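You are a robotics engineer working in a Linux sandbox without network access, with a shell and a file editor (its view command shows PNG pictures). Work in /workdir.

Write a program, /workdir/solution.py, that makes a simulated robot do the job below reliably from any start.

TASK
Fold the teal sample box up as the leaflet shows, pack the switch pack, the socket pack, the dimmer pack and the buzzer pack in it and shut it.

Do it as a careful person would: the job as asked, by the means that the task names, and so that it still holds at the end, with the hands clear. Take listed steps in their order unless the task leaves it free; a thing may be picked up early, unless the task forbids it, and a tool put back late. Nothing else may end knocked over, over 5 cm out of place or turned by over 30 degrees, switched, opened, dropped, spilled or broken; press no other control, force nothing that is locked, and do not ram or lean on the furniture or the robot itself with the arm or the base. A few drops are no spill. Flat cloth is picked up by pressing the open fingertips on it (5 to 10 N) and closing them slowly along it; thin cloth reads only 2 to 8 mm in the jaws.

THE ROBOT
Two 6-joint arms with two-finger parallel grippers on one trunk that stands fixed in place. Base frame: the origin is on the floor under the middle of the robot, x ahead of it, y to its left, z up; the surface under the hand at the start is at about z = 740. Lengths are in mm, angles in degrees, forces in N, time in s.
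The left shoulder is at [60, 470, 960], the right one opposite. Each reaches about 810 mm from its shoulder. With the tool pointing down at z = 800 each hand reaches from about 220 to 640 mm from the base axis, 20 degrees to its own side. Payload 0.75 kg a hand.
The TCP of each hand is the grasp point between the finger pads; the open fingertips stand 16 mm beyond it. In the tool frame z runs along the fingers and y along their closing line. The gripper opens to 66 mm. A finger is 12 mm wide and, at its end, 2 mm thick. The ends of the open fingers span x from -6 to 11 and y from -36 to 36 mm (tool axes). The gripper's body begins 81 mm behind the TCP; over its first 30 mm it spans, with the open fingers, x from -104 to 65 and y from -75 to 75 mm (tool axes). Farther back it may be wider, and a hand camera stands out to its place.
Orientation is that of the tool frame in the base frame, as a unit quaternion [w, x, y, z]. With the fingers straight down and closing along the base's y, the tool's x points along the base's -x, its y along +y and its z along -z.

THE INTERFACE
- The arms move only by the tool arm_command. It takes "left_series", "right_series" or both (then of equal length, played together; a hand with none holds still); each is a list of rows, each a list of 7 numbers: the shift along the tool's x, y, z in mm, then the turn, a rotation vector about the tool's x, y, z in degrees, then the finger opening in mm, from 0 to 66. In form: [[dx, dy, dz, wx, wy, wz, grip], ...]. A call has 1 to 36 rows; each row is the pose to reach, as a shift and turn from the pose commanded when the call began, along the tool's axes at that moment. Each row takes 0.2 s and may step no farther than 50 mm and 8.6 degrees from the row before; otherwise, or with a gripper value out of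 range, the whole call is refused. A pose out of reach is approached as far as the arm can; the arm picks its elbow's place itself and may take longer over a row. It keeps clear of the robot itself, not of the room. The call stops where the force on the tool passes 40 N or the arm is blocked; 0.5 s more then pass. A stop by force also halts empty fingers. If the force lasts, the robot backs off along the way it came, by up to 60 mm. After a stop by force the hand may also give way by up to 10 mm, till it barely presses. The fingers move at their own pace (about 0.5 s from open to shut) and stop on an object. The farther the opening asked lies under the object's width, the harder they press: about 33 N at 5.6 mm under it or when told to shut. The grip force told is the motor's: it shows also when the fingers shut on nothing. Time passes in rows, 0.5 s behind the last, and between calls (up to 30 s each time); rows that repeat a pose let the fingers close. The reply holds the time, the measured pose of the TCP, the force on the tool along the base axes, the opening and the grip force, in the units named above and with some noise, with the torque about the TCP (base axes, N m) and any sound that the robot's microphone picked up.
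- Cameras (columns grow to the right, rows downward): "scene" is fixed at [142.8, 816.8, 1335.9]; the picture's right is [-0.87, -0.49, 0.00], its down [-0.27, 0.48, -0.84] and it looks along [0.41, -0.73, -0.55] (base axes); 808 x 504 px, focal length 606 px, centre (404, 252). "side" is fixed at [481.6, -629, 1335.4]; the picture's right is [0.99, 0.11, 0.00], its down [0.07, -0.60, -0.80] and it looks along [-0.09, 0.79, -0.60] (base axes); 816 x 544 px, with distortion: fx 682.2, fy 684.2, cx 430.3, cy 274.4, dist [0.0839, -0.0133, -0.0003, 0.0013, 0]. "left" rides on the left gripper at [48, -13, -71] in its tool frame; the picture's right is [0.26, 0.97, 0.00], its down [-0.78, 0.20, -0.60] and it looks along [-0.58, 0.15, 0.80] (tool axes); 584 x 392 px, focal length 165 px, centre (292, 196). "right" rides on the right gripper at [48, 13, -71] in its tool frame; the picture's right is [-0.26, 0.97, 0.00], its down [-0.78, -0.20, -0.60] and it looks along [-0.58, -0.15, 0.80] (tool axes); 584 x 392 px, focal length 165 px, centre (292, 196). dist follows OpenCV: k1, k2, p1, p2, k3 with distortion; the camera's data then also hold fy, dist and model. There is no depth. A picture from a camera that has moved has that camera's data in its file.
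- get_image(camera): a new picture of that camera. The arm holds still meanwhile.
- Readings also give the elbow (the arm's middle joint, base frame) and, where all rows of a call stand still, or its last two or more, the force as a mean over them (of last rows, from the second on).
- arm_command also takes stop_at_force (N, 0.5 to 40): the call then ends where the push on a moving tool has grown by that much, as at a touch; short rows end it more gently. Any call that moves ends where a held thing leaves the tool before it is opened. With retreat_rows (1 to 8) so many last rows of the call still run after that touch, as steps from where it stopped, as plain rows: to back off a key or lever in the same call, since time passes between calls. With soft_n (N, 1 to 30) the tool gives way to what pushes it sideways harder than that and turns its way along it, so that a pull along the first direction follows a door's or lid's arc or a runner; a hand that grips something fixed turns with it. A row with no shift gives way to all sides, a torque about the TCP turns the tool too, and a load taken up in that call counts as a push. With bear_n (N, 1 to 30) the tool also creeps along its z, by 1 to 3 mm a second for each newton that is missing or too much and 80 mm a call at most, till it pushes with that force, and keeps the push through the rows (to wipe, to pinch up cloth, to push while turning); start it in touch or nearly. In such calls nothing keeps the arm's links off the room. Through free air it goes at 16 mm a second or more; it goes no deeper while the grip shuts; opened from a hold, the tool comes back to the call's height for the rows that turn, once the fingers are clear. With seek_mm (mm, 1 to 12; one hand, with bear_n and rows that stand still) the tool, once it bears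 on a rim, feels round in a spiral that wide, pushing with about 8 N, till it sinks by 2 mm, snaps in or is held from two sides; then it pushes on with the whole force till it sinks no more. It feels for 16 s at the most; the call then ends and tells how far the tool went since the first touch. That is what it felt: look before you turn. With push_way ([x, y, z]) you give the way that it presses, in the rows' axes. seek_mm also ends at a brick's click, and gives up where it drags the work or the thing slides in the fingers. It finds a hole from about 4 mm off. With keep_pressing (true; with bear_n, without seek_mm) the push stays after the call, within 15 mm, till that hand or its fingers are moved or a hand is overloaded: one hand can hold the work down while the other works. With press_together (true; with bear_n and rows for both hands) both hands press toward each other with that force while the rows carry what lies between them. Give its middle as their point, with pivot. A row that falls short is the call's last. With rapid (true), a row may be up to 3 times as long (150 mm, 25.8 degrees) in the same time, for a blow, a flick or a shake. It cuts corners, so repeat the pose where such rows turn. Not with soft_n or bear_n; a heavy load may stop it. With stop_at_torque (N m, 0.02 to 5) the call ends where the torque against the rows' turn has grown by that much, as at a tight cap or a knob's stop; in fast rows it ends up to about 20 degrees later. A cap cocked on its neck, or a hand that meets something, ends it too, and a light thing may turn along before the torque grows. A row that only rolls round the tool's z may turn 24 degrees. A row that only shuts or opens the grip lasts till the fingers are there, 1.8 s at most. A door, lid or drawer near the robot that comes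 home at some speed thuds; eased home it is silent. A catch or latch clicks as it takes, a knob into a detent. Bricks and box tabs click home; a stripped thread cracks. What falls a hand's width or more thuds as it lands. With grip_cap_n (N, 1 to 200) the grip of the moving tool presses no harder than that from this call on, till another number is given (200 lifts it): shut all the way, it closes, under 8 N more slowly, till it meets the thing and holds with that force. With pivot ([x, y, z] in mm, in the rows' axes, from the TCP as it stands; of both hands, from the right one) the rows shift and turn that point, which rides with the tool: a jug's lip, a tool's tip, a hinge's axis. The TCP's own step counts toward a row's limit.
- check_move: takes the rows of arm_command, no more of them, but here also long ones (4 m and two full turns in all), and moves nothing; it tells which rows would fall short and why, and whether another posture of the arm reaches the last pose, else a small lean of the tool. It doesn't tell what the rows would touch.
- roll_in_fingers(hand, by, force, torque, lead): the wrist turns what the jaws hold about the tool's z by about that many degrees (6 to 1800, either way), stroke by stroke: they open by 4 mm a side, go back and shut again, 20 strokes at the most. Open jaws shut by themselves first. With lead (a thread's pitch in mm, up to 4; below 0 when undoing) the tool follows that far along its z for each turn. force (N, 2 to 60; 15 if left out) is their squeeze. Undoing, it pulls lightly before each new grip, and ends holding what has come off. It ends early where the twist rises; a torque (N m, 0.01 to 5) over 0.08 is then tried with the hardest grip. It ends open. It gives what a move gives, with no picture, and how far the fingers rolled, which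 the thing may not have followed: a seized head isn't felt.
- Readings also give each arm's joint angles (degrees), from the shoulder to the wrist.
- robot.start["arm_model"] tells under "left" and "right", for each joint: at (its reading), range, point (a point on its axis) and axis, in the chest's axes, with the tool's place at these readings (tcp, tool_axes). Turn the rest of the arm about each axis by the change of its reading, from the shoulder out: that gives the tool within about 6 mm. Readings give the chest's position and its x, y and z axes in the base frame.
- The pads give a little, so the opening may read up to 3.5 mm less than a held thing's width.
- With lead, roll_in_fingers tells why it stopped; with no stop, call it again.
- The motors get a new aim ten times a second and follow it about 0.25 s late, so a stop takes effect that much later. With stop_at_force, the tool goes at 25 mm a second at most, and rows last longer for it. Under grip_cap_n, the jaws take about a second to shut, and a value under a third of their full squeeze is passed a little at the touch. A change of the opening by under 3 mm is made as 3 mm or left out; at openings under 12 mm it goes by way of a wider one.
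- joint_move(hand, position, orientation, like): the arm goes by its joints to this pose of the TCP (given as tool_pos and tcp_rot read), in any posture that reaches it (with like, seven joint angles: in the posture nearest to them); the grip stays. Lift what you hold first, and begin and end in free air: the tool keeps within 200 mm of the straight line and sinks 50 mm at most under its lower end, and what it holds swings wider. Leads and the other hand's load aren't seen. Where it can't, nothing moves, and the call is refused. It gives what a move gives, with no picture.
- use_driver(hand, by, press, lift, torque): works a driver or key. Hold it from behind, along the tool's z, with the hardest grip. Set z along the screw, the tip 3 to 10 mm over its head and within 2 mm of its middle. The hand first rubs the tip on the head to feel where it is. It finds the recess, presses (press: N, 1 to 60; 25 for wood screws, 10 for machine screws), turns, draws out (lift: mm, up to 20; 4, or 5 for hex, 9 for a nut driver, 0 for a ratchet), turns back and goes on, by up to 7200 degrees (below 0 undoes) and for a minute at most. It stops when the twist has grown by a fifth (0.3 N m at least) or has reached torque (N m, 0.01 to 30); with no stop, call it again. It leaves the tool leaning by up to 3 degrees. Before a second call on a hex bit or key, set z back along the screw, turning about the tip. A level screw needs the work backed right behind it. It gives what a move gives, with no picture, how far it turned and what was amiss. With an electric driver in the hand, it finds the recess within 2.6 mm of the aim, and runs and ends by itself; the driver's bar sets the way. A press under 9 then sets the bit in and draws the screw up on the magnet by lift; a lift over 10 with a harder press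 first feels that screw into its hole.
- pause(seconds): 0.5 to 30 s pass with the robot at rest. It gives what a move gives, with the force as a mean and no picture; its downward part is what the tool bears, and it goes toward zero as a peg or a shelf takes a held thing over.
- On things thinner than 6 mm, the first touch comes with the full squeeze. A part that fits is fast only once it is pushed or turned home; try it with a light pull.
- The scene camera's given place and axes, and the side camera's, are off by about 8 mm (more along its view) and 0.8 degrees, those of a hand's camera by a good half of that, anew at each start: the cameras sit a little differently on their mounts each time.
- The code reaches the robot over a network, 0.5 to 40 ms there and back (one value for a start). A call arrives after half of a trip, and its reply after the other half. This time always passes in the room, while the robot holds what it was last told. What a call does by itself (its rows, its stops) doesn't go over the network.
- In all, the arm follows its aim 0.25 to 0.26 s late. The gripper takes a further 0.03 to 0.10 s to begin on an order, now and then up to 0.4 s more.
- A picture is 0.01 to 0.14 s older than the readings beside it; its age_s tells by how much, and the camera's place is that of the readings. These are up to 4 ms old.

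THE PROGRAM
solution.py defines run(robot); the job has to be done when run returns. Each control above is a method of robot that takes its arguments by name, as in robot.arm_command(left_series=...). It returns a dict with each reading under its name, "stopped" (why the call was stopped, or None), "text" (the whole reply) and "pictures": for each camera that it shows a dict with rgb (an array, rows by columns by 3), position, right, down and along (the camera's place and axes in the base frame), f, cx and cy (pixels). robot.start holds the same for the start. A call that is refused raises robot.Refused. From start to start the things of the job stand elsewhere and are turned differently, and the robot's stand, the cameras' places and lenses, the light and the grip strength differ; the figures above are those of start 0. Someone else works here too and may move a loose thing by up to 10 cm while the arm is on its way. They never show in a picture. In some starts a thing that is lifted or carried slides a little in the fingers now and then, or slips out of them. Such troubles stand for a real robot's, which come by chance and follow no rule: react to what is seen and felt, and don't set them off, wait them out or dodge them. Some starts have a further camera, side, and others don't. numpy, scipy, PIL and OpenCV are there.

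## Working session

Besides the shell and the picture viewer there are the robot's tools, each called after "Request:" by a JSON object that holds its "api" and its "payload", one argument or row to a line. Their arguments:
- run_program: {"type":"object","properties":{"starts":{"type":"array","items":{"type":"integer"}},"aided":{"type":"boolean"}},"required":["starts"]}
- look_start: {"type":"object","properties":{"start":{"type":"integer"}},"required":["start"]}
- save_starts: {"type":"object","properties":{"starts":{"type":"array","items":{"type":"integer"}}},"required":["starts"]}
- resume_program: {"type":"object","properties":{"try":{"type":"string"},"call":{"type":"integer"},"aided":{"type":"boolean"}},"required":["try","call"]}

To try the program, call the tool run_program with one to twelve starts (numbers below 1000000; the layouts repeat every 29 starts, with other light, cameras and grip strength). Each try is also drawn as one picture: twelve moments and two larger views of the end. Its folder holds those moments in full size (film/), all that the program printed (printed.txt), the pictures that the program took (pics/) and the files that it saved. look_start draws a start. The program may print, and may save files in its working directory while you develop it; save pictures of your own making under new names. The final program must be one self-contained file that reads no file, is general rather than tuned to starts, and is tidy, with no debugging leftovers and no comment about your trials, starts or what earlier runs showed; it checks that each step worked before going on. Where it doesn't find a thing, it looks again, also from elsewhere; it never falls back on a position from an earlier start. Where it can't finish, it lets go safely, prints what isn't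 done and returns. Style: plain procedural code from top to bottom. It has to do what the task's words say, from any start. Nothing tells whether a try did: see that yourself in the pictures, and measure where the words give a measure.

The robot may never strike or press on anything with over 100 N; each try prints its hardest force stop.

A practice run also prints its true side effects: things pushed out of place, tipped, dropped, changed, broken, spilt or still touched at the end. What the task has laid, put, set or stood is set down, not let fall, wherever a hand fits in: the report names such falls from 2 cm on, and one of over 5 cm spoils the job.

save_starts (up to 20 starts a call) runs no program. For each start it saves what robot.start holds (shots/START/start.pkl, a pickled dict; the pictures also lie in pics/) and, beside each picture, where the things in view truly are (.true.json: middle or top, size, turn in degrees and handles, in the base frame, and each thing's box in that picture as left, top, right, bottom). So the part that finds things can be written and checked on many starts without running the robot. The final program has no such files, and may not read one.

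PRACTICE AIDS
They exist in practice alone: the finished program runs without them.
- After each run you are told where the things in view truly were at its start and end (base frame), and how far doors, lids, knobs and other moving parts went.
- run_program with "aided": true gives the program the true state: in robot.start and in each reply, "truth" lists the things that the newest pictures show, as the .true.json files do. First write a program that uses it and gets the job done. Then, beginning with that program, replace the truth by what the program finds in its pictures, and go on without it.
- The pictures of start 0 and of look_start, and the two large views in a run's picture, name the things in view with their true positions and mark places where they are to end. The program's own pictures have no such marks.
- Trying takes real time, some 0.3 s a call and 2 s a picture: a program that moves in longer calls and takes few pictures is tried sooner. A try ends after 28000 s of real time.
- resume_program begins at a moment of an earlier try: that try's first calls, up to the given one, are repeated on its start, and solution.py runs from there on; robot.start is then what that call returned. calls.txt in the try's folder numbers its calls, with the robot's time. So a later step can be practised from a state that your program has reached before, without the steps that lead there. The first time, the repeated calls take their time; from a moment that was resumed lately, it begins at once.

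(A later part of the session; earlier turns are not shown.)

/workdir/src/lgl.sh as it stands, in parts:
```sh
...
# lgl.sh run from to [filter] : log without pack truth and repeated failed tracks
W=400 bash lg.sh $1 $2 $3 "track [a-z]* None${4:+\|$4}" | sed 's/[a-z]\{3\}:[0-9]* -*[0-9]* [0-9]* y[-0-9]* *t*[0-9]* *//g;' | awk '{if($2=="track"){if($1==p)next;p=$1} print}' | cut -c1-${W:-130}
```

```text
truly, parts that move: teal sample box left side turns from 90 (shut) to 0 (open) degrees: -0 at the start, -0 to 136 on the way, 89.3 at the end; teal sample box left front ear turns from 90 (shut) to 0 (open) degrees: -0 at the start, -2.8 to 153.5 on the way, 89.6 at the end; teal sample box left back ear turns from 90 (shut) to 0 (open) degrees: 0 at the start, -2.8 to 158.5 on the way, 89.6 at the end; teal sample box front wall turns from 90 (shut) to 0 (open) degrees: -0 at the start, -5.4 to 94.2 on the way, 89.4 at the end; teal sample box back wall turns from 90 (shut) to 0 (open) degrees: -0 at the start, -1.9 to 90.8 on the way, 89.9 at the end; teal sample box inner wall turns from 90 (shut) to 0 (open) degrees: -0 at the start, -0 to 122 on the way, 90.9 at the end; teal sample box wall top turns from 90 (shut) to 0 (open) degrees: -0 at the start, -0.2 to 89.8 on the way, 88.3 at the end; teal sample box left lid wing turns from 90 (shut) to 0 (open) degrees: 0 at the start, 0 to 172 on the way, 94.8 at the end
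0:28/85s 1:234/368s 2:249/405s 3:276/462s 4:286/491s 5:303/537s 6:408/686s 7:432/734s 8:600/972s 9:620/1000s 10:671/1058s 11:705/1102s 12:739/1155s 13:769/1207s cpu 69 LS=89 RS=89 LF=90 LB=90 RB=90 WT=88 BW=90 LID=91 LW=95 RW=97

start 1027: the program ran to its end; ended at 1215 s after 758 calls; force stops 1, the hardest at 40 N; side effects: none; picture: runs/068_start1027/film.png
truly, at the start (base frame, mm): teal sample box middle [342.0, 135.0, 741.0], turned 2.0 degrees; switch pack middle [289.0, -103.0, 755.0], turned 126.0 degrees; teal sample box inside top [342.0, 137.0, 743.0], turned 2.0 degrees; socket pack middle [395.0, -298.0, 755.0], turned 74.0 degrees; dimmer pack middle [409.0, -164.0, 755.0], turned -136.0 degrees; buzzer pack middle [501.0, -19.0, 755.0], turned 100.0 degrees; teal sample box left side middle [233.0, 131.0, 741.0], turned to -0.0 degrees (shut 90.0, open 0.0); teal sample box left front ear middle [237.0, 36.0, 741.0], turned to -0.0 degrees (shut 90.0, open 0.0); teal sample box inner wall middle [348.0, -15.0, 741.0], turned to -0.0 degrees (shut 90.0, open 0.0); teal sample box front wall middle [346.0, 41.0, 741.0], turned to -0.0 degrees (shut 90.0, open 0.0); teal sample box wall top middle [347.0, 13.0, 741.0], turned to -0.0 degrees (shut 90.0, open 0.0); teal sample box left back ear middle [229.0, 225.0, 741.0], turned to 0.0 degrees (shut 90.0, open 0.0); teal sample box back wall middle [338.0, 229.0, 741.0], turned to -0.0 degrees (shut 90.0, open 0.0); teal sample box right side middle [451.0, 139.0, 741.0], turned to -0.0 degrees (shut 90.0, open 0.0); teal sample box right front ear middle [455.0, 44.0, 741.0], turned to -0.0 degrees (shut 90.0, open 0.0); teal sample box right back ear middle [447.0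, 233.0, 741.0], turned to 0.0 degrees (shut 90.0, open 0.0)
truly, at the end (base frame, mm): teal sample box middle [395.0, 135.0, 741.0], turned 0.0 degrees; switch pack middle [430.0, 171.0, 758.0], turned 178.0 degrees; teal sample box inside top [395.0, 136.0, 743.0], turned 0.0 degrees; socket pack middle [359.0, 121.0, 758.0], turned 180.0 degrees; dimmer pack middle [360.0, 172.0, 758.0], turned 178.0 degrees; buzzer pack middle [428.0, 119.0, 758.0], turned 180.0 degrees; teal sample box left back ear middle [340.0, 201.0, 767.0], turned to 89.6 degrees (shut 90.0, open 0.0); teal sample box back wall middle [396.0, 204.0, 767.0], turned to 90.0 degrees (shut 90.0, open 0.0); teal sample box lid middle [395.0, 140.0, 789.0], turned to 92.0 degrees (shut 90.0, open 0.0); teal sample box left lid wing middle [318.0, 138.0, 771.0], turned to 95.1 degrees (shut 90.0, open 0.0); teal sample box right back ear middle [452.0, 200.0, 767.0], turned to 89.6 degrees (shut 90.0, open 0.0); teal sample box left side middle [311.0, 135.0, 767.0], turned to 89.4 degrees (shut 90.0, open 0.0); teal sample box right lid wing middle [473.0, 137.0, 771.0], turned to 96.4 degrees (shut 90.0, open 0.0); teal sample box wall top middle [395.0, 69.0, 792.0], turned to 89.0 degrees (shut 90.0, open 0.0); teal sample box right side middle [480.0, 134.0, 767.0], turned to 89.4 degrees (shut 90.0, open 0.0); teal sample box left front ear middle [340.0, 69.0, 767.0], turned to 89.6 degrees (shut 90.0, open 0.0)
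truly, parts that move: teal sample box left side turns from 90 (shut) to 0 (open) degrees: -0 at the start, -0 to 140.2 on the way, 89.4 at the end; teal sample box left front ear turns from 90 (shut) to 0 (open) degrees: -0 at the start, -11.1 to 152.2 on the way, 89.6 at the end; teal sample box inner wall turns from 90 (shut) to 0 (open) degrees: -0 at the start, -0 to 125.9 on the way, 90.2 at the end; teal sample box front wall turns from 90 (shut) to 0 (open) degrees: -0 at the start, -10.1 to 91.2 on the way, 89.4 at the end; teal sample box wall top turns from 90 (shut) to 0 (open) degrees: -0 at the start, -0.2 to 90 on the way, 89 at the end; teal sample box left back ear turns from 90 (shut) to 0 (open) degrees: 0 at the start, -11 to 157.1 on the way, 89.6 at the end; teal sample box back wall turns from 90 (shut) to 0 (open) degrees: -0 at the start, -0.7 to 90.8 on the way, 90 at the end; teal sample box right side turns from 90 (shut) to 0 (open) degrees: -0 at the start, -0 to 142.4 on the way, 89.4 at the end
0:28/88s 1:250/396s 2:266/429s 3:288/473s 4:311/528s 5:329/575s 6:429/712s 7:451/754s 8:595/956s 9:626/1004s 10:661/1062s 11:692/1103s 12:727/1161s 13:756/1209s cpu 69 LS=89 RS=89 LF=90 LB=90 RB=90 WT=89 BW=90 LID=92 LW=95 RW=96

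start 1028: the program ran to its end; ended at 1346 s after 835 calls; force stops 1, the hardest at 40 N; side effects: none; picture: runs/068_start1028/film.png
truly, at the start (base frame, mm): teal sample box middle [321.0, 156.0, 741.0], turned 18.0 degrees; switch pack middle [470.0, -73.0, 755.0], turned 93.0 degrees; teal sample box inside top [320.0, 158.0, 743.0], turned 18.0 degrees; socket pack middle [594.0, 129.0, 755.0], turned 79.0 degrees; dimmer pack middle [521.0, 12.0, 755.0], turned -125.0 degrees; buzzer pack middle [675.0, -152.0, 755.0], turned -156.0 degrees; teal sample box inner wall middle [368.0, 13.0, 741.0], turned to 0.0 degrees (shut 90.0, open 0.0); teal sample box wall top middle [359.0, 40.0, 741.0], turned to -0.0 degrees (shut 90.0, open 0.0); teal sample box left front ear middle [247.0, 32.0, 741.0], turned to -0.0 degrees (shut 90.0, open 0.0); teal sample box front wall middle [350.0, 67.0, 741.0], turned to -0.0 degrees (shut 90.0, open 0.0); teal sample box back wall middle [291.0, 246.0, 741.0], turned to -0.0 degrees (shut 90.0, open 0.0); teal sample box left side middle [217.0, 122.0, 741.0], turned to -0.0 degrees (shut 90.0, open 0.0); teal sample box right side middle [424.0, 191.0, 741.0], turned to -0.0 degrees (shut 90.0, open 0.0); teal sample box left back ear middle [188.0, 211.0, 741.0], turned to 0.0 degrees (shut 90.0, open 0.0); teal sample box right back ear middle [395.0, 280.0, 741.0], turned to 0.0 degrees (shut 90.0, open 0.0); teal sample box right front ear middle [454.0, 101.0, 741.0], turned to -0.0 degrees (shut 90.0, open 0.0)
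truly, at the end (base frame, mm): teal sample box middle [484.0, -60.0, 746.0], turned 35.0 degrees; switch pack middle [519.0, -179.0, 755.0], turned 90.0 degrees; teal sample box inside top [483.0, -59.0, 747.0], turned 35.0 degrees; socket pack middle [594.0, 129.0, 755.0], turned 79.0 degrees; dimmer pack middle [618.0, -228.0, 755.0], turned -150.0 degrees; buzzer pack middle [675.0, -152.0, 755.0], turned -156.0 degrees; teal sample box lid flap middle [356.0, 124.0, 848.0], turned to 62.5 degrees (shut 90.0, open 0.0); leaflet middle [504.0, 434.0, 873.0], turned -61.0 degrees; teal sample box right lid wing middle [456.0, 118.0, 815.0], turned to 94.8 degrees (shut 90.0, open 0.0); teal sample box left front ear middle [474.0, -148.0, 778.0], turned to 83.6 degrees (shut 90.0, open 0.0); teal sample box left side middle [411.0, -108.0, 771.0], turned to 83.6 degrees (shut 90.0, open 0.0); teal sample box lid middle [388.0, 79.0, 797.0], turned to -0.5 degrees (shut 90.0, open 0.0); teal sample box left lid wing middle [327.0, 29.0, 815.0], turned to 92.3 degrees (shut 90.0, open 0.0); teal sample box inner wall middle [524.0, -118.0, 803.0], turned to 68.6 degrees (shut 90.0, open 0.0); teal sample box wall top middle [538.0, -139.0, 795.0], turned to 43.6 degrees (shut 90.0, open 0.0); teal sample box front wall middle [531.0, -128.0, 771.0], turned to 53.4 degrees (shut 90.0, open 0.0)
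truly, parts that move: teal sample box inner wall turns from 90 (shut) to 0 (open) degrees: 0 at the start, 0 to 126.1 on the way, 68.6 at the end; teal sample box wall top turns from 90 (shut) to 0 (open) degrees: -0 at the start, -0.2 to 83.1 on the way, 43.6 at the end; teal sample box left front ear turns from 90 (shut) to 0 (open) degrees: -0 at the start, -13.5 to 152.7 on the way, 83.6 at the end; teal sample box front wall turns from 90 (shut) to 0 (open) degrees: -0 at the start, -9.7 to 91 on the way, 53.4 at the end; teal sample box back wall turns from 90 (shut) to 0 (open) degrees: -0 at the start, -5.5 to 90.6 on the way, 32.7 at the end; teal sample box left side turns from 90 (shut) to 0 (open) degrees: -0 at the start, -0 to 140.9 on the way, 83.6 at the end; teal sample box right side turns from 90 (shut) to 0 (open) degrees: -0 at the start, -0 to 141.2 on the way, 83.2 at the end; teal sample box left back ear turns from 90 (shut) to 0 (open) degrees: 0 at the start, -13.5 to 151.3 on the way, 84 at the end
0:29/103s 1:268/415s 2:283/452s 3:310/509s 4:339/575s 5:356/621s 6:481/787s 7:503/833s Stopped: the box cannot be made out. Not done: fold the lid's wings and flap; put the switch pack in; put the socket pack in; put the dimmer pack in; put the buzzer pack in; shut the lid.
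cpu 141 LS=84 LF=84 FW=53 WT=44 IW=69 LID=-0 LW=92 RW=95 FL=62

start 1029: the program ran to its end; ended at 1213 s after 735 calls; force stops 2, the hardest at 40 N; side effects: none; picture: runs/068_start1029/film.png
truly, at the start (base frame, mm): teal sample box middle [475.0, 219.0, 741.0], turned 1.0 degrees; switch pack middle [396.0, -142.0, 755.0], turned -14.0 degrees; teal sample box inside top [475.0, 221.0, 743.0], turned 1.0 degrees; socket pack middle [388.0, -230.0, 755.0], turned 83.0 degrees; dimmer pack middle [571.0, -99.0, 755.0], turned -76.0 degrees; buzzer pack middle [565.0, -21.0, 755.0], turned -24.0 degrees; teal sample box left front ear middle [367.0, 123.0, 741.0], turned to -0.0 degrees (shut 90.0, open 0.0); teal sample box left side middle [366.0, 218.0, 741.0], turned to -0.0 degrees (shut 90.0, open 0.0); teal sample box wall top middle [476.0, 97.0, 741.0], turned to -0.0 degrees (shut 90.0, open 0.0); teal sample box front wall middle [476.0, 125.0, 741.0], turned to -0.0 degrees (shut 90.0, open 0.0); teal sample box inner wall middle [477.0, 69.0, 741.0], turned to -0.0 degrees (shut 90.0, open 0.0); teal sample box left back ear middle [365.0, 312.0, 741.0], turned to 0.0 degrees (shut 90.0, open 0.0); teal sample box right front ear middle [585.0, 126.0, 741.0], turned to -0.0 degrees (shut 90.0, open 0.0); teal sample box back wall middle [474.0, 314.0, 741.0], turned to -0.0 degrees (shut 90.0, open 0.0); teal sample box right side middle [584.0, 221.0, 741.0], turned to -0.0 degrees (shut 90.0, open 0.0); teal sample box left lid wing middle [375.0, 404.0, 741.0], turned to 0.0 degrees (shut 90.0, open 0.0)
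truly, at the end (base frame, mm): teal sample box middle [397.0, 113.0, 741.0], turned -1.0 degrees; switch pack middle [362.0, 94.0, 758.0], turned -1.0 degrees; teal sample box inside top [397.0, 115.0, 743.0], turned -1.0 degrees; socket pack middle [431.0, 148.0, 758.0], turned 179.0 degrees; dimmer pack middle [361.0, 154.0, 758.0], turned 179.0 degrees; buzzer pack middle [431.0, 97.0, 758.0], turned -2.0 degrees; teal sample box left back ear middle [341.0, 180.0, 767.0], turned to 89.6 degrees (shut 90.0, open 0.0); teal sample box back wall middle [398.0, 183.0, 767.0], turned to 90.0 degrees (shut 90.0, open 0.0); teal sample box left lid wing middle [319.0, 118.0, 769.0], turned to 94.7 degrees (shut 90.0, open 0.0); teal sample box lid middle [397.0, 118.0, 788.0], turned to 92.9 degrees (shut 90.0, open 0.0); teal sample box left side middle [313.0, 115.0, 767.0], turned to 89.5 degrees (shut 90.0, open 0.0); teal sample box right back ear middle [454.0, 179.0, 767.0], turned to 89.6 degrees (shut 90.0, open 0.0); teal sample box right lid wing middle [474.0, 115.0, 769.0], turned to 95.4 degrees (shut 90.0, open 0.0); teal sample box wall top middle [396.0, 47.0, 792.0], turned to 88.5 degrees (shut 90.0, open 0.0); teal sample box right side middle [481.0, 112.0, 767.0], turned to 89.5 degrees (shut 90.0, open 0.0); teal sample box left front ear middle [341.0, 48.0, 767.0], turned to 89.6 degrees (shut 90.0, open 0.0)
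truly, parts that move: teal sample box left front ear turns from 90 (shut) to 0 (open) degrees: -0 at the start, -14.1 to 148.1 on the way, 89.6 at the end; teal sample box left side turns from 90 (shut) to 0 (open) degrees: -0 at the start, -0 to 141.7 on the way, 89.5 at the end; teal sample box wall top turns from 90 (shut) to 0 (open) degrees: -0 at the start, -0.2 to 89.3 on the way, 88.5 at the end; teal sample box front wall turns from 90 (shut) to 0 (open) degrees: -0 at the start, -2.8 to 90.6 on the way, 89.4 at the end; teal sample box inner wall turns from 90 (shut) to 0 (open) degrees: -0 at the start, -0 to 128.8 on the way, 90.7 at the end; teal sample box left back ear turns from 90 (shut) to 0 (open) degrees: 0 at the start, -14 to 158.5 on the way, 89.6 at the end; teal sample box right front ear turns from 90 (shut) to 0 (open) degrees: -0 at the start, -12.3 to 146.9 on the way, 89.6 at the end; teal sample box back wall turns from 90 (shut) to 0 (open) degrees: -0 at the start, -1 to 90.6 on the way, 90 at the end
0:26/85s 1:180/293s 2:206/352s 3:231/417s 4:241/447s 5:251/475s 6:409/725s 7:431/767s 8:581/978s 9:600/1002s 10:631/1051s 11:672/1110s 12:704/1156s 13:733/1206s cpu 67 LS=90 RS=90 LF=90 LB=90 RB=90 WT=88 BW=90 LID=93 LW=95 RW=95

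start 1030: the program ran to its end; ended at 1336 s after 855 calls; force stops 3, the hardest at 42 N; side effects: none; picture: runs/068_start1030/film.png
truly, at the start (base frame, mm): teal sample box middle [428.0, 32.0, 741.0], turned 34.0 degrees; switch pack middle [422.0, -308.0, 755.0], turned 155.0 degrees; teal sample box inside top [427.0, 33.0, 743.0], turned 34.0 degrees; socket pack middle [342.0, -206.0, 755.0], turned -26.0 degrees; dimmer pack middle [493.0, -193.0, 755.0], turned -6.0 degrees; buzzer pack middle [269.0, -98.0, 755.0], turned -138.0 degrees; teal sample box back wall middle [376.0, 111.0, 741.0], turned to -0.0 degrees (shut 90.0, open 0.0); teal sample box left back ear middle [286.0, 50.0, 741.0], turned to 0.0 degrees (shut 90.0, open 0.0); teal sample box lid middle [327.0, 185.0, 741.0], turned to -0.0 degrees (shut 90.0, open 0.0); teal sample box left lid wing middle [243.0, 133.0, 741.0], turned to 0.0 degrees (shut 90.0, open 0.0); teal sample box left side middle [337.0, -28.0, 741.0], turned to -0.0 degrees (shut 90.0, open 0.0); teal sample box right back ear middle [467.0, 170.0, 741.0], turned to 0.0 degrees (shut 90.0, open 0.0); teal sample box right lid wing middle [407.0, 241.0, 741.0], turned to 0.0 degrees (shut 90.0, open 0.0); teal sample box right side middle [519.0, 92.0, 741.0], turned to -0.0 degrees (shut 90.0, open 0.0); teal sample box lid flap middle [280.0, 255.0, 741.0], turned to 0.0 degrees (shut 90.0, open 0.0); teal sample box front wall middle [480.0, -47.0, 741.0], turned to -0.0 degrees (shut 90.0, open 0.0)
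truly, at the end (base frame, mm): teal sample box middle [382.0, 131.0, 741.0], turned 0.0 degrees; switch pack middle [348.0, 112.0, 758.0], turned 180.0 degrees; teal sample box inside top [382.0, 133.0, 743.0], turned 0.0 degrees; socket pack middle [417.0, 166.0, 758.0], turned -1.0 degrees; dimmer pack middle [347.0, 170.0, 758.0], turned -2.0 degrees; buzzer pack middle [416.0, 113.0, 758.0], turned 179.0 degrees; teal sample box left back ear middle [327.0, 198.0, 767.0], turned to 89.5 degrees (shut 90.0, open 0.0); teal sample box back wall middle [383.0, 201.0, 767.0], turned to 88.2 degrees (shut 90.0, open 0.0); teal sample box lid middle [382.0, 138.0, 790.0], turned to 93.4 degrees (shut 90.0, open 0.0); teal sample box right back ear middle [439.0, 197.0, 767.0], turned to 89.5 degrees (shut 90.0, open 0.0); teal sample box left lid wing middle [304.0, 136.0, 771.0], turned to 92.1 degrees (shut 90.0, open 0.0); teal sample box left side middle [298.0, 132.0, 767.0], turned to 89.5 degrees (shut 90.0, open 0.0); teal sample box right lid wing middle [460.0, 135.0, 771.0], turned to 96.0 degrees (shut 90.0, open 0.0); teal sample box right side middle [467.0, 131.0, 767.0], turned to 89.5 degrees (shut 90.0, open 0.0); teal sample box wall top middle [382.0, 65.0, 792.0], turned to 85.1 degrees (shut 90.0, open 0.0); teal sample box left front ear middle [327.0, 66.0, 767.0], turned to 89.6 degrees (shut 90.0, open 0.0)
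truly, parts that move: teal sample box back wall turns from 90 (shut) to 0 (open) degrees: -0 at the start, -0.8 to 90.5 on the way, 88.2 at the end; teal sample box left back ear turns from 90 (shut) to 0 (open) degrees: 0 at the start, -13.1 to 154.4 on the way, 89.5 at the end; teal sample box lid turns from 90 (shut) to 0 (open) degrees: -0 at the start, -0.7 to 93.4 on the way, 93.4 at the end; teal sample box left lid wing turns from 90 (shut) to 0 (open) degrees: 0 at the start, 0 to 172 on the way, 92.1 at the end; teal sample box left side turns from 90 (shut) to 0 (open) degrees: -0 at the start, -0 to 141.1 on the way, 89.5 at the end; teal sample box right back ear turns from 90 (shut) to 0 (open) degrees: 0 at the start, -12.5 to 159 on the way, 89.5 at the end; teal sample box right lid wing turns from 90 (shut) to 0 (open) degrees: 0 at the start, 0 to 172 on the way, 96 at the end; teal sample box right side turns from 90 (shut) to 0 (open) degrees: -0 at the start, -0 to 141.2 on the way, 89.5 at the end
0:29/97s 1:219/340s 2:235/377s 3:262/440s 4:280/487s 5:293/518s 6:419/690s 7:444/735s 8:672/1070s 9:692/1100s 10:755/1184s 11:787/1226s 12:824/1278s 13:853/1329s cpu 87 LS=90 RS=90 LF=90 LB=90 RB=90 WT=85 BW=88 LID=93 LW=92 RW=96

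start 1031: the program ran to its end; ended at 1225 s after 813 calls; force stops 0; side effects: none; picture: runs/068_start1031/film.png
truly, at the start (base frame, mm): teal sample box middle [422.0, 178.0, 741.0], turned 14.0 degrees; switch pack middle [312.0, -122.0, 755.0], turned -141.0 degrees; teal sample box inside top [422.0, 180.0, 743.0], turned 14.0 degrees; socket pack middle [529.0, -322.0, 755.0], turned -31.0 degrees; dimmer pack middle [405.0, -118.0, 755.0], turned 99.0 degrees; buzzer pack middle [435.0, -339.0, 755.0], turned 89.0 degrees; teal sample box left front ear middle [340.0, 59.0, 741.0], turned to -0.0 degrees (shut 90.0, open 0.0); teal sample box left side middle [317.0, 151.0, 741.0], turned to -0.0 degrees (shut 90.0, open 0.0); teal sample box front wall middle [446.0, 87.0, 741.0], turned to -0.0 degrees (shut 90.0, open 0.0); teal sample box wall top middle [453.0, 59.0, 741.0], turned to -0.0 degrees (shut 90.0, open 0.0); teal sample box inner wall middle [460.0, 32.0, 741.0], turned to -0.0 degrees (shut 90.0, open 0.0); teal sample box left back ear middle [294.0, 242.0, 741.0], turned to 0.0 degrees (shut 90.0, open 0.0); teal sample box back wall middle [399.0, 269.0, 741.0], turned to -0.0 degrees (shut 90.0, open 0.0); teal sample box right front ear middle [552.0, 113.0, 741.0], turned to -0.0 degrees (shut 90.0, open 0.0); teal sample box right side middle [528.0, 205.0, 741.0], turned to -0.0 degrees (shut 90.0, open 0.0); teal sample box left lid wing middle [281.0, 334.0, 741.0], turned to 0.0 degrees (shut 90.0, open 0.0)
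truly, at the end (base frame, mm): teal sample box middle [380.0, 128.0, 741.0], turned 0.0 degrees; switch pack middle [345.0, 108.0, 758.0], turned -178.0 degrees; teal sample box inside top [380.0, 129.0, 743.0], turned 0.0 degrees; socket pack middle [342.0, 165.0, 758.0], turned 1.0 degrees; dimmer pack middle [414.0, 165.0, 758.0], turned -180.0 degrees; teal sample box left back ear middle [324.0, 193.0, 767.0], turned to 89.6 degrees (shut 90.0, open 0.0); teal sample box back wall middle [380.0, 197.0, 767.0], turned to 90.0 degrees (shut 90.0, open 0.0); teal sample box lid middle [380.0, 133.0, 789.0], turned to 92.3 degrees (shut 90.0, open 0.0); teal sample box right back ear middle [437.0, 194.0, 767.0], turned to 89.6 degrees (shut 90.0, open 0.0); teal sample box left lid wing middle [301.0, 130.0, 770.0], turned to 91.3 degrees (shut 90.0, open 0.0); teal sample box left side middle [296.0, 127.0, 767.0], turned to 89.4 degrees (shut 90.0, open 0.0); teal sample box right lid wing middle [458.0, 131.0, 770.0], turned to 96.0 degrees (shut 90.0, open 0.0); teal sample box right side middle [465.0, 128.0, 767.0], turned to 89.4 degrees (shut 90.0, open 0.0); teal sample box wall top middle [381.0, 62.0, 792.0], turned to 87.3 degrees (shut 90.0, open 0.0); teal sample box left front ear middle [326.0, 62.0, 767.0], turned to 89.6 degrees (shut 90.0, open 0.0); teal sample box lid flap middle [381.0, 69.0, 766.0], turned to 87.9 degrees (shut 90.0, open 0.0)
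truly, parts that move: teal sample box left front ear turns from 90 (shut) to 0 (open) degrees: -0 at the start, -12.8 to 151 on the way, 89.6 at the end; teal sample box left side turns from 90 (shut) to 0 (open) degrees: -0 at the start, -0 to 140.7 on the way, 89.4 at the end; teal sample box front wall turns from 90 (shut) to 0 (open) degrees: -0 at the start, -5.6 to 90.6 on the way, 89.4 at the end; teal sample box wall top turns from 90 (shut) to 0 (open) degrees: -0 at the start, -0.2 to 88.3 on the way, 87.3 at the end; teal sample box inner wall turns from 90 (shut) to 0 (open) degrees: -0 at the start, -0 to 127.8 on the way, 91.8 at the end; teal sample box left back ear turns from 90 (shut) to 0 (open) degrees: 0 at the start, -12.8 to 158.6 on the way, 89.6 at the end; teal sample box back wall turns from 90 (shut) to 0 (open) degrees: -0 at the start, -1 to 90.6 on the way, 90 at the end; teal sample box right front ear turns from 90 (shut) to 0 (open) degrees: -0 at the start, -21.2 to 155.3 on the way, 89.6 at the end
0:28/88s 1:242/364s 2:267/417s 3:283/456s 4:302/497s 5:322/546s 6:449/719s 7:472/763s 8:635/976s 9:656/1001s 10:712/1070s 11:747/1117s 12:780/1166s 13:811/1218s cpu 76 LS=89 RS=89 LF=90 LB=90 RB=90 WT=87 BW=90 LID=92 LW=91 RW=96

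start 1032: the program ran to its end; ended at 1149 s after 739 calls; force stops 1, the hardest at 40 N; side effects: none; picture: runs/068_start1032/film.png
truly, at the start (base frame, mm): teal sample box middle [448.0, 244.0, 741.0], turned -8.0 degrees; switch pack middle [478.0, -88.0, 755.0], turned 8.0 degrees; teal sample box inside top [448.0, 245.0, 743.0], turned -8.0 degrees; socket pack middle [603.0, 29.0, 755.0], turned 90.0 degrees; dimmer pack middle [497.0, -204.0, 755.0], turned -105.0 degrees; buzzer pack middle [488.0, 3.0, 755.0], turned 158.0 degrees; teal sample box inner wall middle [427.0, 95.0, 741.0], turned to -0.0 degrees (shut 90.0, open 0.0); teal sample box back wall middle [461.0, 337.0, 741.0], turned to -0.0 degrees (shut 90.0, open 0.0); teal sample box left side middle [340.0, 259.0, 741.0], turned to -0.0 degrees (shut 90.0, open 0.0); teal sample box left back ear middle [354.0, 352.0, 741.0], turned to 0.0 degrees (shut 90.0, open 0.0); teal sample box wall top middle [431.0, 122.0, 741.0], turned to -0.0 degrees (shut 90.0, open 0.0); teal sample box left front ear middle [327.0, 165.0, 741.0], turned to -0.0 degrees (shut 90.0, open 0.0); teal sample box front wall middle [435.0, 150.0, 741.0], turned to -0.0 degrees (shut 90.0, open 0.0); teal sample box lid middle [474.0, 425.0, 741.0], turned to -0.0 degrees (shut 90.0, open 0.0); teal sample box left lid wing middle [377.0, 442.0, 741.0], turned to 0.0 degrees (shut 90.0, open 0.0); teal sample box right side middle [556.0, 228.0, 741.0], turned to -0.0 degrees (shut 90.0, open 0.0)
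truly, at the end (base frame, mm): teal sample box middle [385.0, 48.0, 741.0], turned -17.0 degrees; switch pack middle [342.0, 40.0, 758.0], turned -18.0 degrees; teal sample box inside top [385.0, 50.0, 743.0], turned -17.0 degrees; socket pack middle [432.0, 70.0, 758.0], turned -16.0 degrees; dimmer pack middle [409.0, 16.0, 758.0], turned -17.0 degrees; buzzer pack middle [361.0, 89.0, 758.0], turned 163.0 degrees; teal sample box left back ear middle [350.0, 128.0, 767.0], turned to 89.6 degrees (shut 90.0, open 0.0); teal sample box back wall middle [405.0, 114.0, 767.0], turned to 90.0 degrees (shut 90.0, open 0.0); teal sample box left lid wing middle [310.0, 74.0, 770.0], turned to 92.4 degrees (shut 90.0, open 0.0); teal sample box left side middle [304.0, 73.0, 767.0], turned to 89.4 degrees (shut 90.0, open 0.0); teal sample box lid middle [386.0, 53.0, 789.0], turned to 92.1 degrees (shut 90.0, open 0.0); teal sample box right back ear middle [458.0, 95.0, 767.0], turned to 89.6 degrees (shut 90.0, open 0.0); teal sample box wall top middle [365.0, -15.0, 792.0], turned to 89.3 degrees (shut 90.0, open 0.0); teal sample box front wall middle [364.0, -18.0, 767.0], turned to 89.4 degrees (shut 90.0, open 0.0); teal sample box right front ear middle [418.0, -31.0, 767.0], turned to 89.6 degrees (shut 90.0, open 0.0); teal sample box left front ear middle [313.0, 1.0, 767.0], turned to 89.6 degrees (shut 90.0, open 0.0)
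truly, parts that move: teal sample box inner wall turns from 90 (shut) to 0 (open) degrees: -0 at the start, -0 to 136.3 on the way, 89.9 at the end; teal sample box back wall turns from 90 (shut) to 0 (open) degrees: -0 at the start, -0.7 to 90.5 on the way, 90 at the end; teal sample box left side turns from 90 (shut) to 0 (open) degrees: -0 at the start, -0 to 139.9 on the way, 89.4 at the end; teal sample box left back ear turns from 90 (shut) to 0 (open) degrees: 0 at the start, -11.6 to 159 on the way, 89.6 at the end; teal sample box wall top turns from 90 (shut) to 0 (open) degrees: -0 at the start, -1.5 to 90.1 on the way, 89.3 at the end; teal sample box left front ear turns from 90 (shut) to 0 (open) degrees: -0 at the start, -11.6 to 156.7 on the way, 89.6 at the end; teal sample box front wall turns from 90 (shut) to 0 (open) degrees: -0 at the start, -2.6 to 90.6 on the way, 89.4 at the end; teal sample box lid turns from 90 (shut) to 0 (open) degrees: -0 at the start, -1 to 92.1 on the way, 92.1 at the end
0:24/76s 1:215/323s 2:238/374s 3:256/416s 4:266/444s 5:276/473s 6:429/684s 7:453/730s 8:616/967s 9:635/984s 10:668/1032s 11:683/1054s 12:702/1083s 13:737/1140s cpu 70 LS=89 LF=90 RF=90 LB=90 RB=90 FW=89 WT=89 BW=90 LID=92 LW=92

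start 1033: the program ran to its end; ended at 1218 s after 800 calls; force stops 2, the hardest at 41 N; side effects: none; picture: runs/068_start1033/film.png
truly, at the start (base frame, mm): teal sample box middle [389.0, 192.0, 741.0], turned 12.0 degrees; switch pack middle [500.0, -41.0, 755.0], turned 169.0 degrees; teal sample box inside top [389.0, 194.0, 743.0], turned 12.0 degrees; socket pack middle [369.0, -46.0, 755.0], turned 7.0 degrees; dimmer pack middle [474.0, -172.0, 755.0], turned 122.0 degrees; buzzer pack middle [587.0, -76.0, 755.0], turned -10.0 degrees; teal sample box left side middle [282.0, 170.0, 741.0], turned to 0.0 degrees (shut 90.0, open 0.0); teal sample box left front ear middle [302.0, 77.0, 741.0], turned to -0.0 degrees (shut 90.0, open 0.0); teal sample box front wall middle [408.0, 100.0, 741.0], turned to -0.0 degrees (shut 90.0, open 0.0); teal sample box wall top middle [414.0, 72.0, 741.0], turned to -0.0 degrees (shut 90.0, open 0.0); teal sample box left back ear middle [263.0, 262.0, 741.0], turned to 0.0 degrees (shut 90.0, open 0.0); teal sample box inner wall middle [420.0, 45.0, 741.0], turned to -0.0 degrees (shut 90.0, open 0.0); teal sample box back wall middle [370.0, 284.0, 741.0], turned to -0.0 degrees (shut 90.0, open 0.0); teal sample box right side middle [496.0, 214.0, 741.0], turned to -0.0 degrees (shut 90.0, open 0.0); teal sample box right front ear middle [515.0, 121.0, 741.0], turned to -0.0 degrees (shut 90.0, open 0.0); teal sample box left lid wing middle [255.0, 354.0, 741.0], turned to 0.0 degrees (shut 90.0, open 0.0)
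truly, at the end (base frame, mm): teal sample box middle [388.0, 120.0, 741.0], turned -6.0 degrees; switch pack middle [350.0, 105.0, 758.0], turned 174.0 degrees; teal sample box inside top [388.0, 122.0, 743.0], turned -6.0 degrees; socket pack middle [427.0, 151.0, 758.0], turned -5.0 degrees; dimmer pack middle [356.0, 157.0, 758.0], turned 174.0 degrees; buzzer pack middle [419.0, 98.0, 758.0], turned -6.0 degrees; teal sample box left back ear middle [339.0, 191.0, 767.0], turned to 89.5 degrees (shut 90.0, open 0.0); teal sample box back wall middle [395.0, 189.0, 767.0], turned to 89.1 degrees (shut 90.0, open 0.0); teal sample box left lid wing middle [310.0, 132.0, 769.0], turned to 92.8 degrees (shut 90.0, open 0.0); teal sample box left side middle [304.0, 129.0, 767.0], turned to 89.6 degrees (shut 90.0, open 0.0); teal sample box lid middle [389.0, 126.0, 788.0], turned to 93.8 degrees (shut 90.0, open 0.0); teal sample box right back ear middle [451.0, 180.0, 767.0], turned to 89.5 degrees (shut 90.0, open 0.0); teal sample box right lid wing middle [466.0, 116.0, 769.0], turned to 95.9 degrees (shut 90.0, open 0.0); teal sample box wall top middle [381.0, 54.0, 792.0], turned to 88.3 degrees (shut 90.0, open 0.0); teal sample box left front ear middle [327.0, 60.0, 767.0], turned to 89.6 degrees (shut 90.0, open 0.0); teal sample box right side middle [472.0, 112.0, 767.0], turned to 89.6 degrees (shut 90.0, open 0.0)
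truly, parts that move: teal sample box left side turns from 90 (shut) to 0 (open) degrees: 0 at the start, 0 to 140.5 on the way, 89.6 at the end; teal sample box left front ear turns from 90 (shut) to 0 (open) degrees: -0 at the start, -11.5 to 148.7 on the way, 89.6 at the end; teal sample box front wall turns from 90 (shut) to 0 (open) degrees: -0 at the start, -9.2 to 91 on the way, 89.4 at the end; teal sample box wall top turns from 90 (shut) to 0 (open) degrees: -0 at the start, -0.2 to 88.3 on the way, 88.3 at the end; teal sample box left back ear turns from 90 (shut) to 0 (open) degrees: 0 at the start, -11.5 to 154.8 on the way, 89.5 at the end; teal sample box inner wall turns from 90 (shut) to 0 (open) degrees: -0 at the start, -0 to 132.8 on the way, 90.9 at the end; teal sample box back wall turns from 90 (shut) to 0 (open) degrees: -0 at the start, -1.5 to 90.5 on the way, 89.1 at the end; teal sample box right side turns from 90 (shut) to 0 (open) degrees: -0 at the start, -0 to 141.4 on the way, 89.6 at the end
0:28/84s 1:235/353s 2:260/406s 3:279/448s 4:298/495s 5:315/542s 6:427/699s 7:448/741s 8:633/985s 9:680/1045s 10:699/1071s 11:732/1112s 12:768/1159s 13:798/1210s cpu 62 LS=90 RS=90 LF=90 LB=90 RB=90 WT=88 BW=89 LID=94 LW=93 RW=96

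start 1034: the program ran to its end; ended at 1250 s after 785 calls; force stops 3, the hardest at 40 N; side effects: none; picture: runs/068_start1034/film.png
truly, at the start (base frame, mm): teal sample box middle [374.0, 140.0, 741.0], turned 16.0 degrees; switch pack middle [511.0, -225.0, 755.0], turned 133.0 degrees; teal sample box inside top [374.0, 142.0, 743.0], turned 16.0 degrees; socket pack middle [388.0, -98.0, 755.0], turned -174.0 degrees; dimmer pack middle [485.0, -72.0, 755.0], turned -124.0 degrees; buzzer pack middle [357.0, -225.0, 755.0], turned -147.0 degrees; teal sample box left side middle [269.0, 109.0, 741.0], turned to -0.0 degrees (shut 90.0, open 0.0); teal sample box left front ear middle [296.0, 18.0, 741.0], turned to -0.0 degrees (shut 90.0, open 0.0); teal sample box left back ear middle [243.0, 200.0, 741.0], turned to 0.0 degrees (shut 90.0, open 0.0); teal sample box front wall middle [400.0, 49.0, 741.0], turned to -0.0 degrees (shut 90.0, open 0.0); teal sample box wall top middle [408.0, 22.0, 741.0], turned to -0.0 degrees (shut 90.0, open 0.0); teal sample box inner wall middle [416.0, -5.0, 741.0], turned to -0.0 degrees (shut 90.0, open 0.0); teal sample box back wall middle [348.0, 230.0, 741.0], turned to -0.0 degrees (shut 90.0, open 0.0); teal sample box left lid wing middle [228.0, 291.0, 741.0], turned to 0.0 degrees (shut 90.0, open 0.0); teal sample box right side middle [479.0, 170.0, 741.0], turned to -0.0 degrees (shut 90.0, open 0.0); teal sample box right front ear middle [505.0, 79.0, 741.0], turned to -0.0 degrees (shut 90.0, open 0.0)
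truly, at the end (base frame, mm): teal sample box middle [386.0, 122.0, 741.0], turned -6.0 degrees; switch pack middle [347.0, 109.0, 758.0], turned 175.0 degrees; teal sample box inside top [386.0, 124.0, 743.0], turned -6.0 degrees; socket pack middle [353.0, 161.0, 758.0], turned 174.0 degrees; dimmer pack middle [423.0, 154.0, 758.0], turned -5.0 degrees; buzzer pack middle [417.0, 103.0, 758.0], turned 175.0 degrees; teal sample box left back ear middle [337.0, 193.0, 767.0], turned to 89.6 degrees (shut 90.0, open 0.0); teal sample box back wall middle [393.0, 191.0, 767.0], turned to 89.9 degrees (shut 90.0, open 0.0); teal sample box left lid wing middle [308.0, 133.0, 770.0], turned to 93.7 degrees (shut 90.0, open 0.0); teal sample box lid middle [386.0, 127.0, 789.0], turned to 92.4 degrees (shut 90.0, open 0.0); teal sample box left side middle [302.0, 131.0, 767.0], turned to 89.4 degrees (shut 90.0, open 0.0); teal sample box right back ear middle [448.0, 182.0, 767.0], turned to 89.6 degrees (shut 90.0, open 0.0); teal sample box right lid wing middle [463.0, 117.0, 770.0], turned to 96.0 degrees (shut 90.0, open 0.0); teal sample box wall top middle [379.0, 56.0, 792.0], turned to 90.1 degrees (shut 90.0, open 0.0); teal sample box left front ear middle [325.0, 62.0, 767.0], turned to 89.6 degrees (shut 90.0, open 0.0); teal sample box right side middle [470.0, 113.0, 767.0], turned to 89.4 degrees (shut 90.0, open 0.0)
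truly, parts that move: teal sample box left side turns from 90 (shut) to 0 (open) degrees: -0 at the start, -0 to 141.7 on the way, 89.4 at the end; teal sample box left front ear turns from 90 (shut) to 0 (open) degrees: -0 at the start, -14.2 to 150.2 on the way, 89.6 at the end; teal sample box left back ear turns from 90 (shut) to 0 (open) degrees: 0 at the start, -14.2 to 153 on the way, 89.6 at the end; teal sample box front wall turns from 90 (shut) to 0 (open) degrees: -0 at the start, -10.9 to 90.6 on the way, 89.4 at the end; teal sample box wall top turns from 90 (shut) to 0 (open) degrees: -0 at the start, -0.2 to 91 on the way, 90.1 at the end; teal sample box inner wall turns from 90 (shut) to 0 (open) degrees: -0 at the start, -0 to 127.3 on the way, 89.1 at the end; teal sample box back wall turns from 90 (shut) to 0 (open) degrees: -0 at the start, -1.3 to 90.9 on the way, 89.9 at the end; teal sample box left lid wing turns from 90 (shut) to 0 (open) degrees: 0 at the start, 0 to 172 on the way, 93.7 at the end
0:32/108s 1:231/373s 2:254/425s 3:279/484s 4:296/530s 5:313/577s 6:449/765s 7:472/809s 8:631/1024s 9:649/1048s 10:682/1093s 11:718/1148s 12:753/1191s 13:783/1242s cpu 81 LS=89 RS=89 LF=90 LB=90 RB=90 WT=90 BW=90 LID=92 LW=94 RW=96

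start 1035: the program ran to its end; ended at 1189 s after 767 calls; force stops 2, the hardest at 40 N; side effects: none; picture: runs/068_start1035/film.png
truly, at the start (base frame, mm): teal sample box middle [501.0, 175.0, 741.0], turned 14.0 degrees; switch pack middle [416.0, -66.0, 755.0], turned 60.0 degrees; teal sample box inside top [501.0, 176.0, 743.0], turned 14.0 degrees; socket pack middle [413.0, -156.0, 755.0], turned 125.0 degrees; dimmer pack middle [548.0, -68.0, 755.0], turned 32.0 degrees; buzzer pack middle [575.0, -224.0, 755.0], turned -90.0 degrees; teal sample box left side middle [396.0, 148.0, 741.0], turned to -0.0 degrees (shut 90.0, open 0.0); teal sample box left back ear middle [372.0, 238.0, 741.0], turned to 0.0 degrees (shut 90.0, open 0.0); teal sample box left front ear middle [419.0, 56.0, 741.0], turned to -0.0 degrees (shut 90.0, open 0.0); teal sample box left lid wing middle [360.0, 331.0, 741.0], turned to 0.0 degrees (shut 90.0, open 0.0); teal sample box back wall middle [478.0, 266.0, 741.0], turned to -0.0 degrees (shut 90.0, open 0.0); teal sample box front wall middle [525.0, 83.0, 741.0], turned to -0.0 degrees (shut 90.0, open 0.0); teal sample box wall top middle [532.0, 56.0, 741.0], turned to -0.0 degrees (shut 90.0, open 0.0); teal sample box inner wall middle [539.0, 29.0, 741.0], turned to -0.0 degrees (shut 90.0, open 0.0); teal sample box lid middle [456.0, 352.0, 741.0], turned to -0.0 degrees (shut 90.0, open 0.0); teal sample box right side middle [607.0, 202.0, 741.0], turned to -0.0 degrees (shut 90.0, open 0.0)
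truly, at the end (base frame, mm): teal sample box middle [384.0, 130.0, 741.0], turned -2.0 degrees; switch pack middle [418.0, 163.0, 758.0], turned 179.0 degrees; teal sample box inside top [384.0, 131.0, 743.0], turned -2.0 degrees; socket pack middle [348.0, 111.0, 758.0], turned -1.0 degrees; dimmer pack middle [348.0, 166.0, 758.0], turned -1.0 degrees; buzzer pack middle [415.0, 110.0, 758.0], turned -2.0 degrees; teal sample box left back ear middle [329.0, 197.0, 767.0], turned to 89.6 degrees (shut 90.0, open 0.0); teal sample box back wall middle [386.0, 199.0, 767.0], turned to 90.0 degrees (shut 90.0, open 0.0); teal sample box lid middle [384.0, 135.0, 789.0], turned to 91.9 degrees (shut 90.0, open 0.0); teal sample box left lid wing middle [306.0, 134.0, 771.0], turned to 94.2 degrees (shut 90.0, open 0.0); teal sample box right back ear middle [442.0, 194.0, 767.0], turned to 89.6 degrees (shut 90.0, open 0.0); teal sample box left side middle [300.0, 132.0, 767.0], turned to 89.4 degrees (shut 90.0, open 0.0); teal sample box right lid wing middle [461.0, 130.0, 771.0], turned to 97.2 degrees (shut 90.0, open 0.0); teal sample box wall top middle [382.0, 64.0, 792.0], turned to 88.4 degrees (shut 90.0, open 0.0); teal sample box right side middle [468.0, 127.0, 767.0], turned to 89.4 degrees (shut 90.0, open 0.0); teal sample box left front ear middle [327.0, 65.0, 767.0], turned to 89.6 degrees (shut 90.0, open 0.0)
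truly, parts that move: teal sample box left side turns from 90 (shut) to 0 (open) degrees: -0 at the start, -0 to 140.9 on the way, 89.4 at the end; teal sample box left back ear turns from 90 (shut) to 0 (open) degrees: 0 at the start, -12.3 to 154.8 on the way, 89.6 at the end; teal sample box left front ear turns from 90 (shut) to 0 (open) degrees: -0 at the start, -12.3 to 156.4 on the way, 89.6 at the end; teal sample box left lid wing turns from 90 (shut) to 0 (open) degrees: 0 at the start, 0 to 172 on the way, 94.2 at the end; teal sample box back wall turns from 90 (shut) to 0 (open) degrees: -0 at the start, -0.8 to 90.6 on the way, 90 at the end; teal sample box front wall turns from 90 (shut) to 0 (open) degrees: -0 at the start, -8.7 to 91.3 on the way, 89.4 at the end; teal sample box wall top turns from 90 (shut) to 0 (open) degrees: -0 at the start, -0.2 to 89.5 on the way, 88.4 at the end; teal sample box inner wall turns from 90 (shut) to 0 (open) degrees: -0 at the start, -0 to 130.8 on the way, 90.8 at the end
0:26/87s 1:229/361s 2:245/395s 3:275/457s 4:294/506s 5:304/534s 6:411/678s 7:432/719s 8:631/984s 9:646/1004s 10:666/1034s 11:701/1082s 12:737/1133s 13:765/1182s cpu 76 LS=89 RS=89 LF=90 LB=90 RB=90 WT=88 BW=90 LID=92 LW=94 RW=97
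```

```bash
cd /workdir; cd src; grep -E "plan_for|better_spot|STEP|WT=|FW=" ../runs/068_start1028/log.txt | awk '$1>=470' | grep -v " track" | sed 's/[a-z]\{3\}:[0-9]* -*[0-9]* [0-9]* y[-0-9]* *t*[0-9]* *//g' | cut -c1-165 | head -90
```

```text
470 t772 press_top:2119 l +[61 -65 56] -[61 -65 56] e3.3 w0.0 F30 | WT=67 IW=113 
472 t774 go:314 l +[61 -65 54] -[61 -65 54] e2.1 w0.0 F25 | 334 158 y13 z2 t0 LS=89 RS=89 WT=79 IW=102 
473 t775 seat_tabs:2143 r +[-46 -64 22] -[-46 -73 22] e0.4 w9.0 F31 | 334 158 y13 z2 t1 WT=80 IW=100 heard: click, click 
474 t777 seat_tabs:2144 r +[-44 -57 26] -[-43 -73 26] e5.3 w16.2 F3 | 334 159 y13 z2 t0 WT=82 IW=98 
476 t779 seat_tabs:2146 l +[61 -64 72] -[61 -64 72] e5.1 w0.0 F14 | FW=90 
481 t787 STEP 7 fold the back wall up
484 t791  better_spot ([], [array([320., 100.,  -0.])]) 0.9s
490 t805 pinch:1778 l +[1 -70 17] -[1 -61 17] e1.7 w8.5 F17 | 335 158 y12 z2 t0 WT=81 IW=99 
492 t809 slide_box:1894 l +[2 -80 91] -[2 -50 92] e2.4 w30.5 F8 | 324 101 y-1 z2 t0 WT=80 
493 t809  better_spot ([], [array([320., 100.,   0.])]) 0.5s
493 t809  plan_for tip up ('left', (1, 0, 0), None) 0.0s
500 t824 tip_tray:2217 l +[3 96 133] -[3 97 141] e7.0 w8.6 F19 | 324 178 y-1 z73 t93 LB=91 RB=91 FW=90 BW=91 
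501 t830 tip_tray:2217 l +[1 -63 17] -[1 -71 17] e1.9 w8.2 F17 | 324 98 y-1 z4 t1 LB=84 RB=87 WT=77 IW=104 BW=34 
502 t833 tip_tray:2219 l +[1 -49 90] -[1 -83 90] e1.9 w34.2 F8 | 324 98 y-1 z1 t0 WT=75 
503 t833 STEP 8 fold the lid's wings and flap
503 t833  better_spot (['switch pack', 'dimmer pack'], [array([470., -40.,  30.])]) 5.6s
544 t903 slide_box:1894 r +[-26 -52 94] -[-27 -82 94] e2.2 w30.4 F8 | 471 -38 y30 z1 t0 WT=74 
545 t903  plan_for tip down ('right', (-1, -30, -15), None) 0.0s
552 t918 tip_tray:2219 r +[-31 16 168] -[-31 41 145] e1.9 w34.2 F29 | 466 -30 y30 z41 t35 WT=73 BW=35 
555 t929  plan_for left wing ('left', (1, 0), None) 0.0s
570 t951  plan_for left wing ('left', (1, 0), None) 0.0s
583 t970  plan_for left wing ('left', (1, 0), None) 0.0s
595 t987  plan_for left wing ('left', (1, 0), None) 0.0s
609 t1006  plan_for left wing ('left', (1, 0), None) 0.0s
624 t1026  plan_for right wing ('left', (-1, 0), None) 0.0s
635 t1043  plan_for right wing ('left', (-1, 0), None) 0.0s
652 t1064  plan_for right wing ('left', (-1, 0), None) 0.0s
672 t1086  plan_for right wing ('left', (-1, 0), None) 0.0s
692 t1109  plan_for right wing ('left', (-1, 0), None) 0.0s
712 t1132  plan_for right wing ('left', (-1, 0), None) 0.0s
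726 t1152  plan_for right wing ('left', (-1, 0), None) 0.0s
740 t1170  plan_for flap ('left', (1, 0), None) 0.0s
751 t1187  plan_for flap ('left', (1, 0), None) 0.0s
769 t1207  plan_for flap ('left', (1, 0), None) 0.0s
785 t1226  plan_for flap ('left', (1, 0), None) 0.0s
801 t1250  plan_for tip down ('right', (1, -30, -15), None) 0.0s
808 t1261 tip_tray:2217 r +[-27 -63 18] -[-27 -71 18] e3.9 w8.2 F7 | 475 -44 y32 z2 t0 WT=72 IW=108 
809 t1264 tip_tray:2219 r +[-28 -50 92] -[-28 -84 92] e2.8 w34.3 F8 | 483 -56 y35 z24 t19 LS=86 RS=86 LF=87 RF=87 FW=71 WT=44 IW=70 BW=31 
811 t1266 see_box:1595 r +[-31 -50 150] -[-31 -84 150] e2.0 w34.2 F8 | 479 -52 y35 z36 t30 LS=84 RS=83 LF=84 RF=85 FW=54 
```

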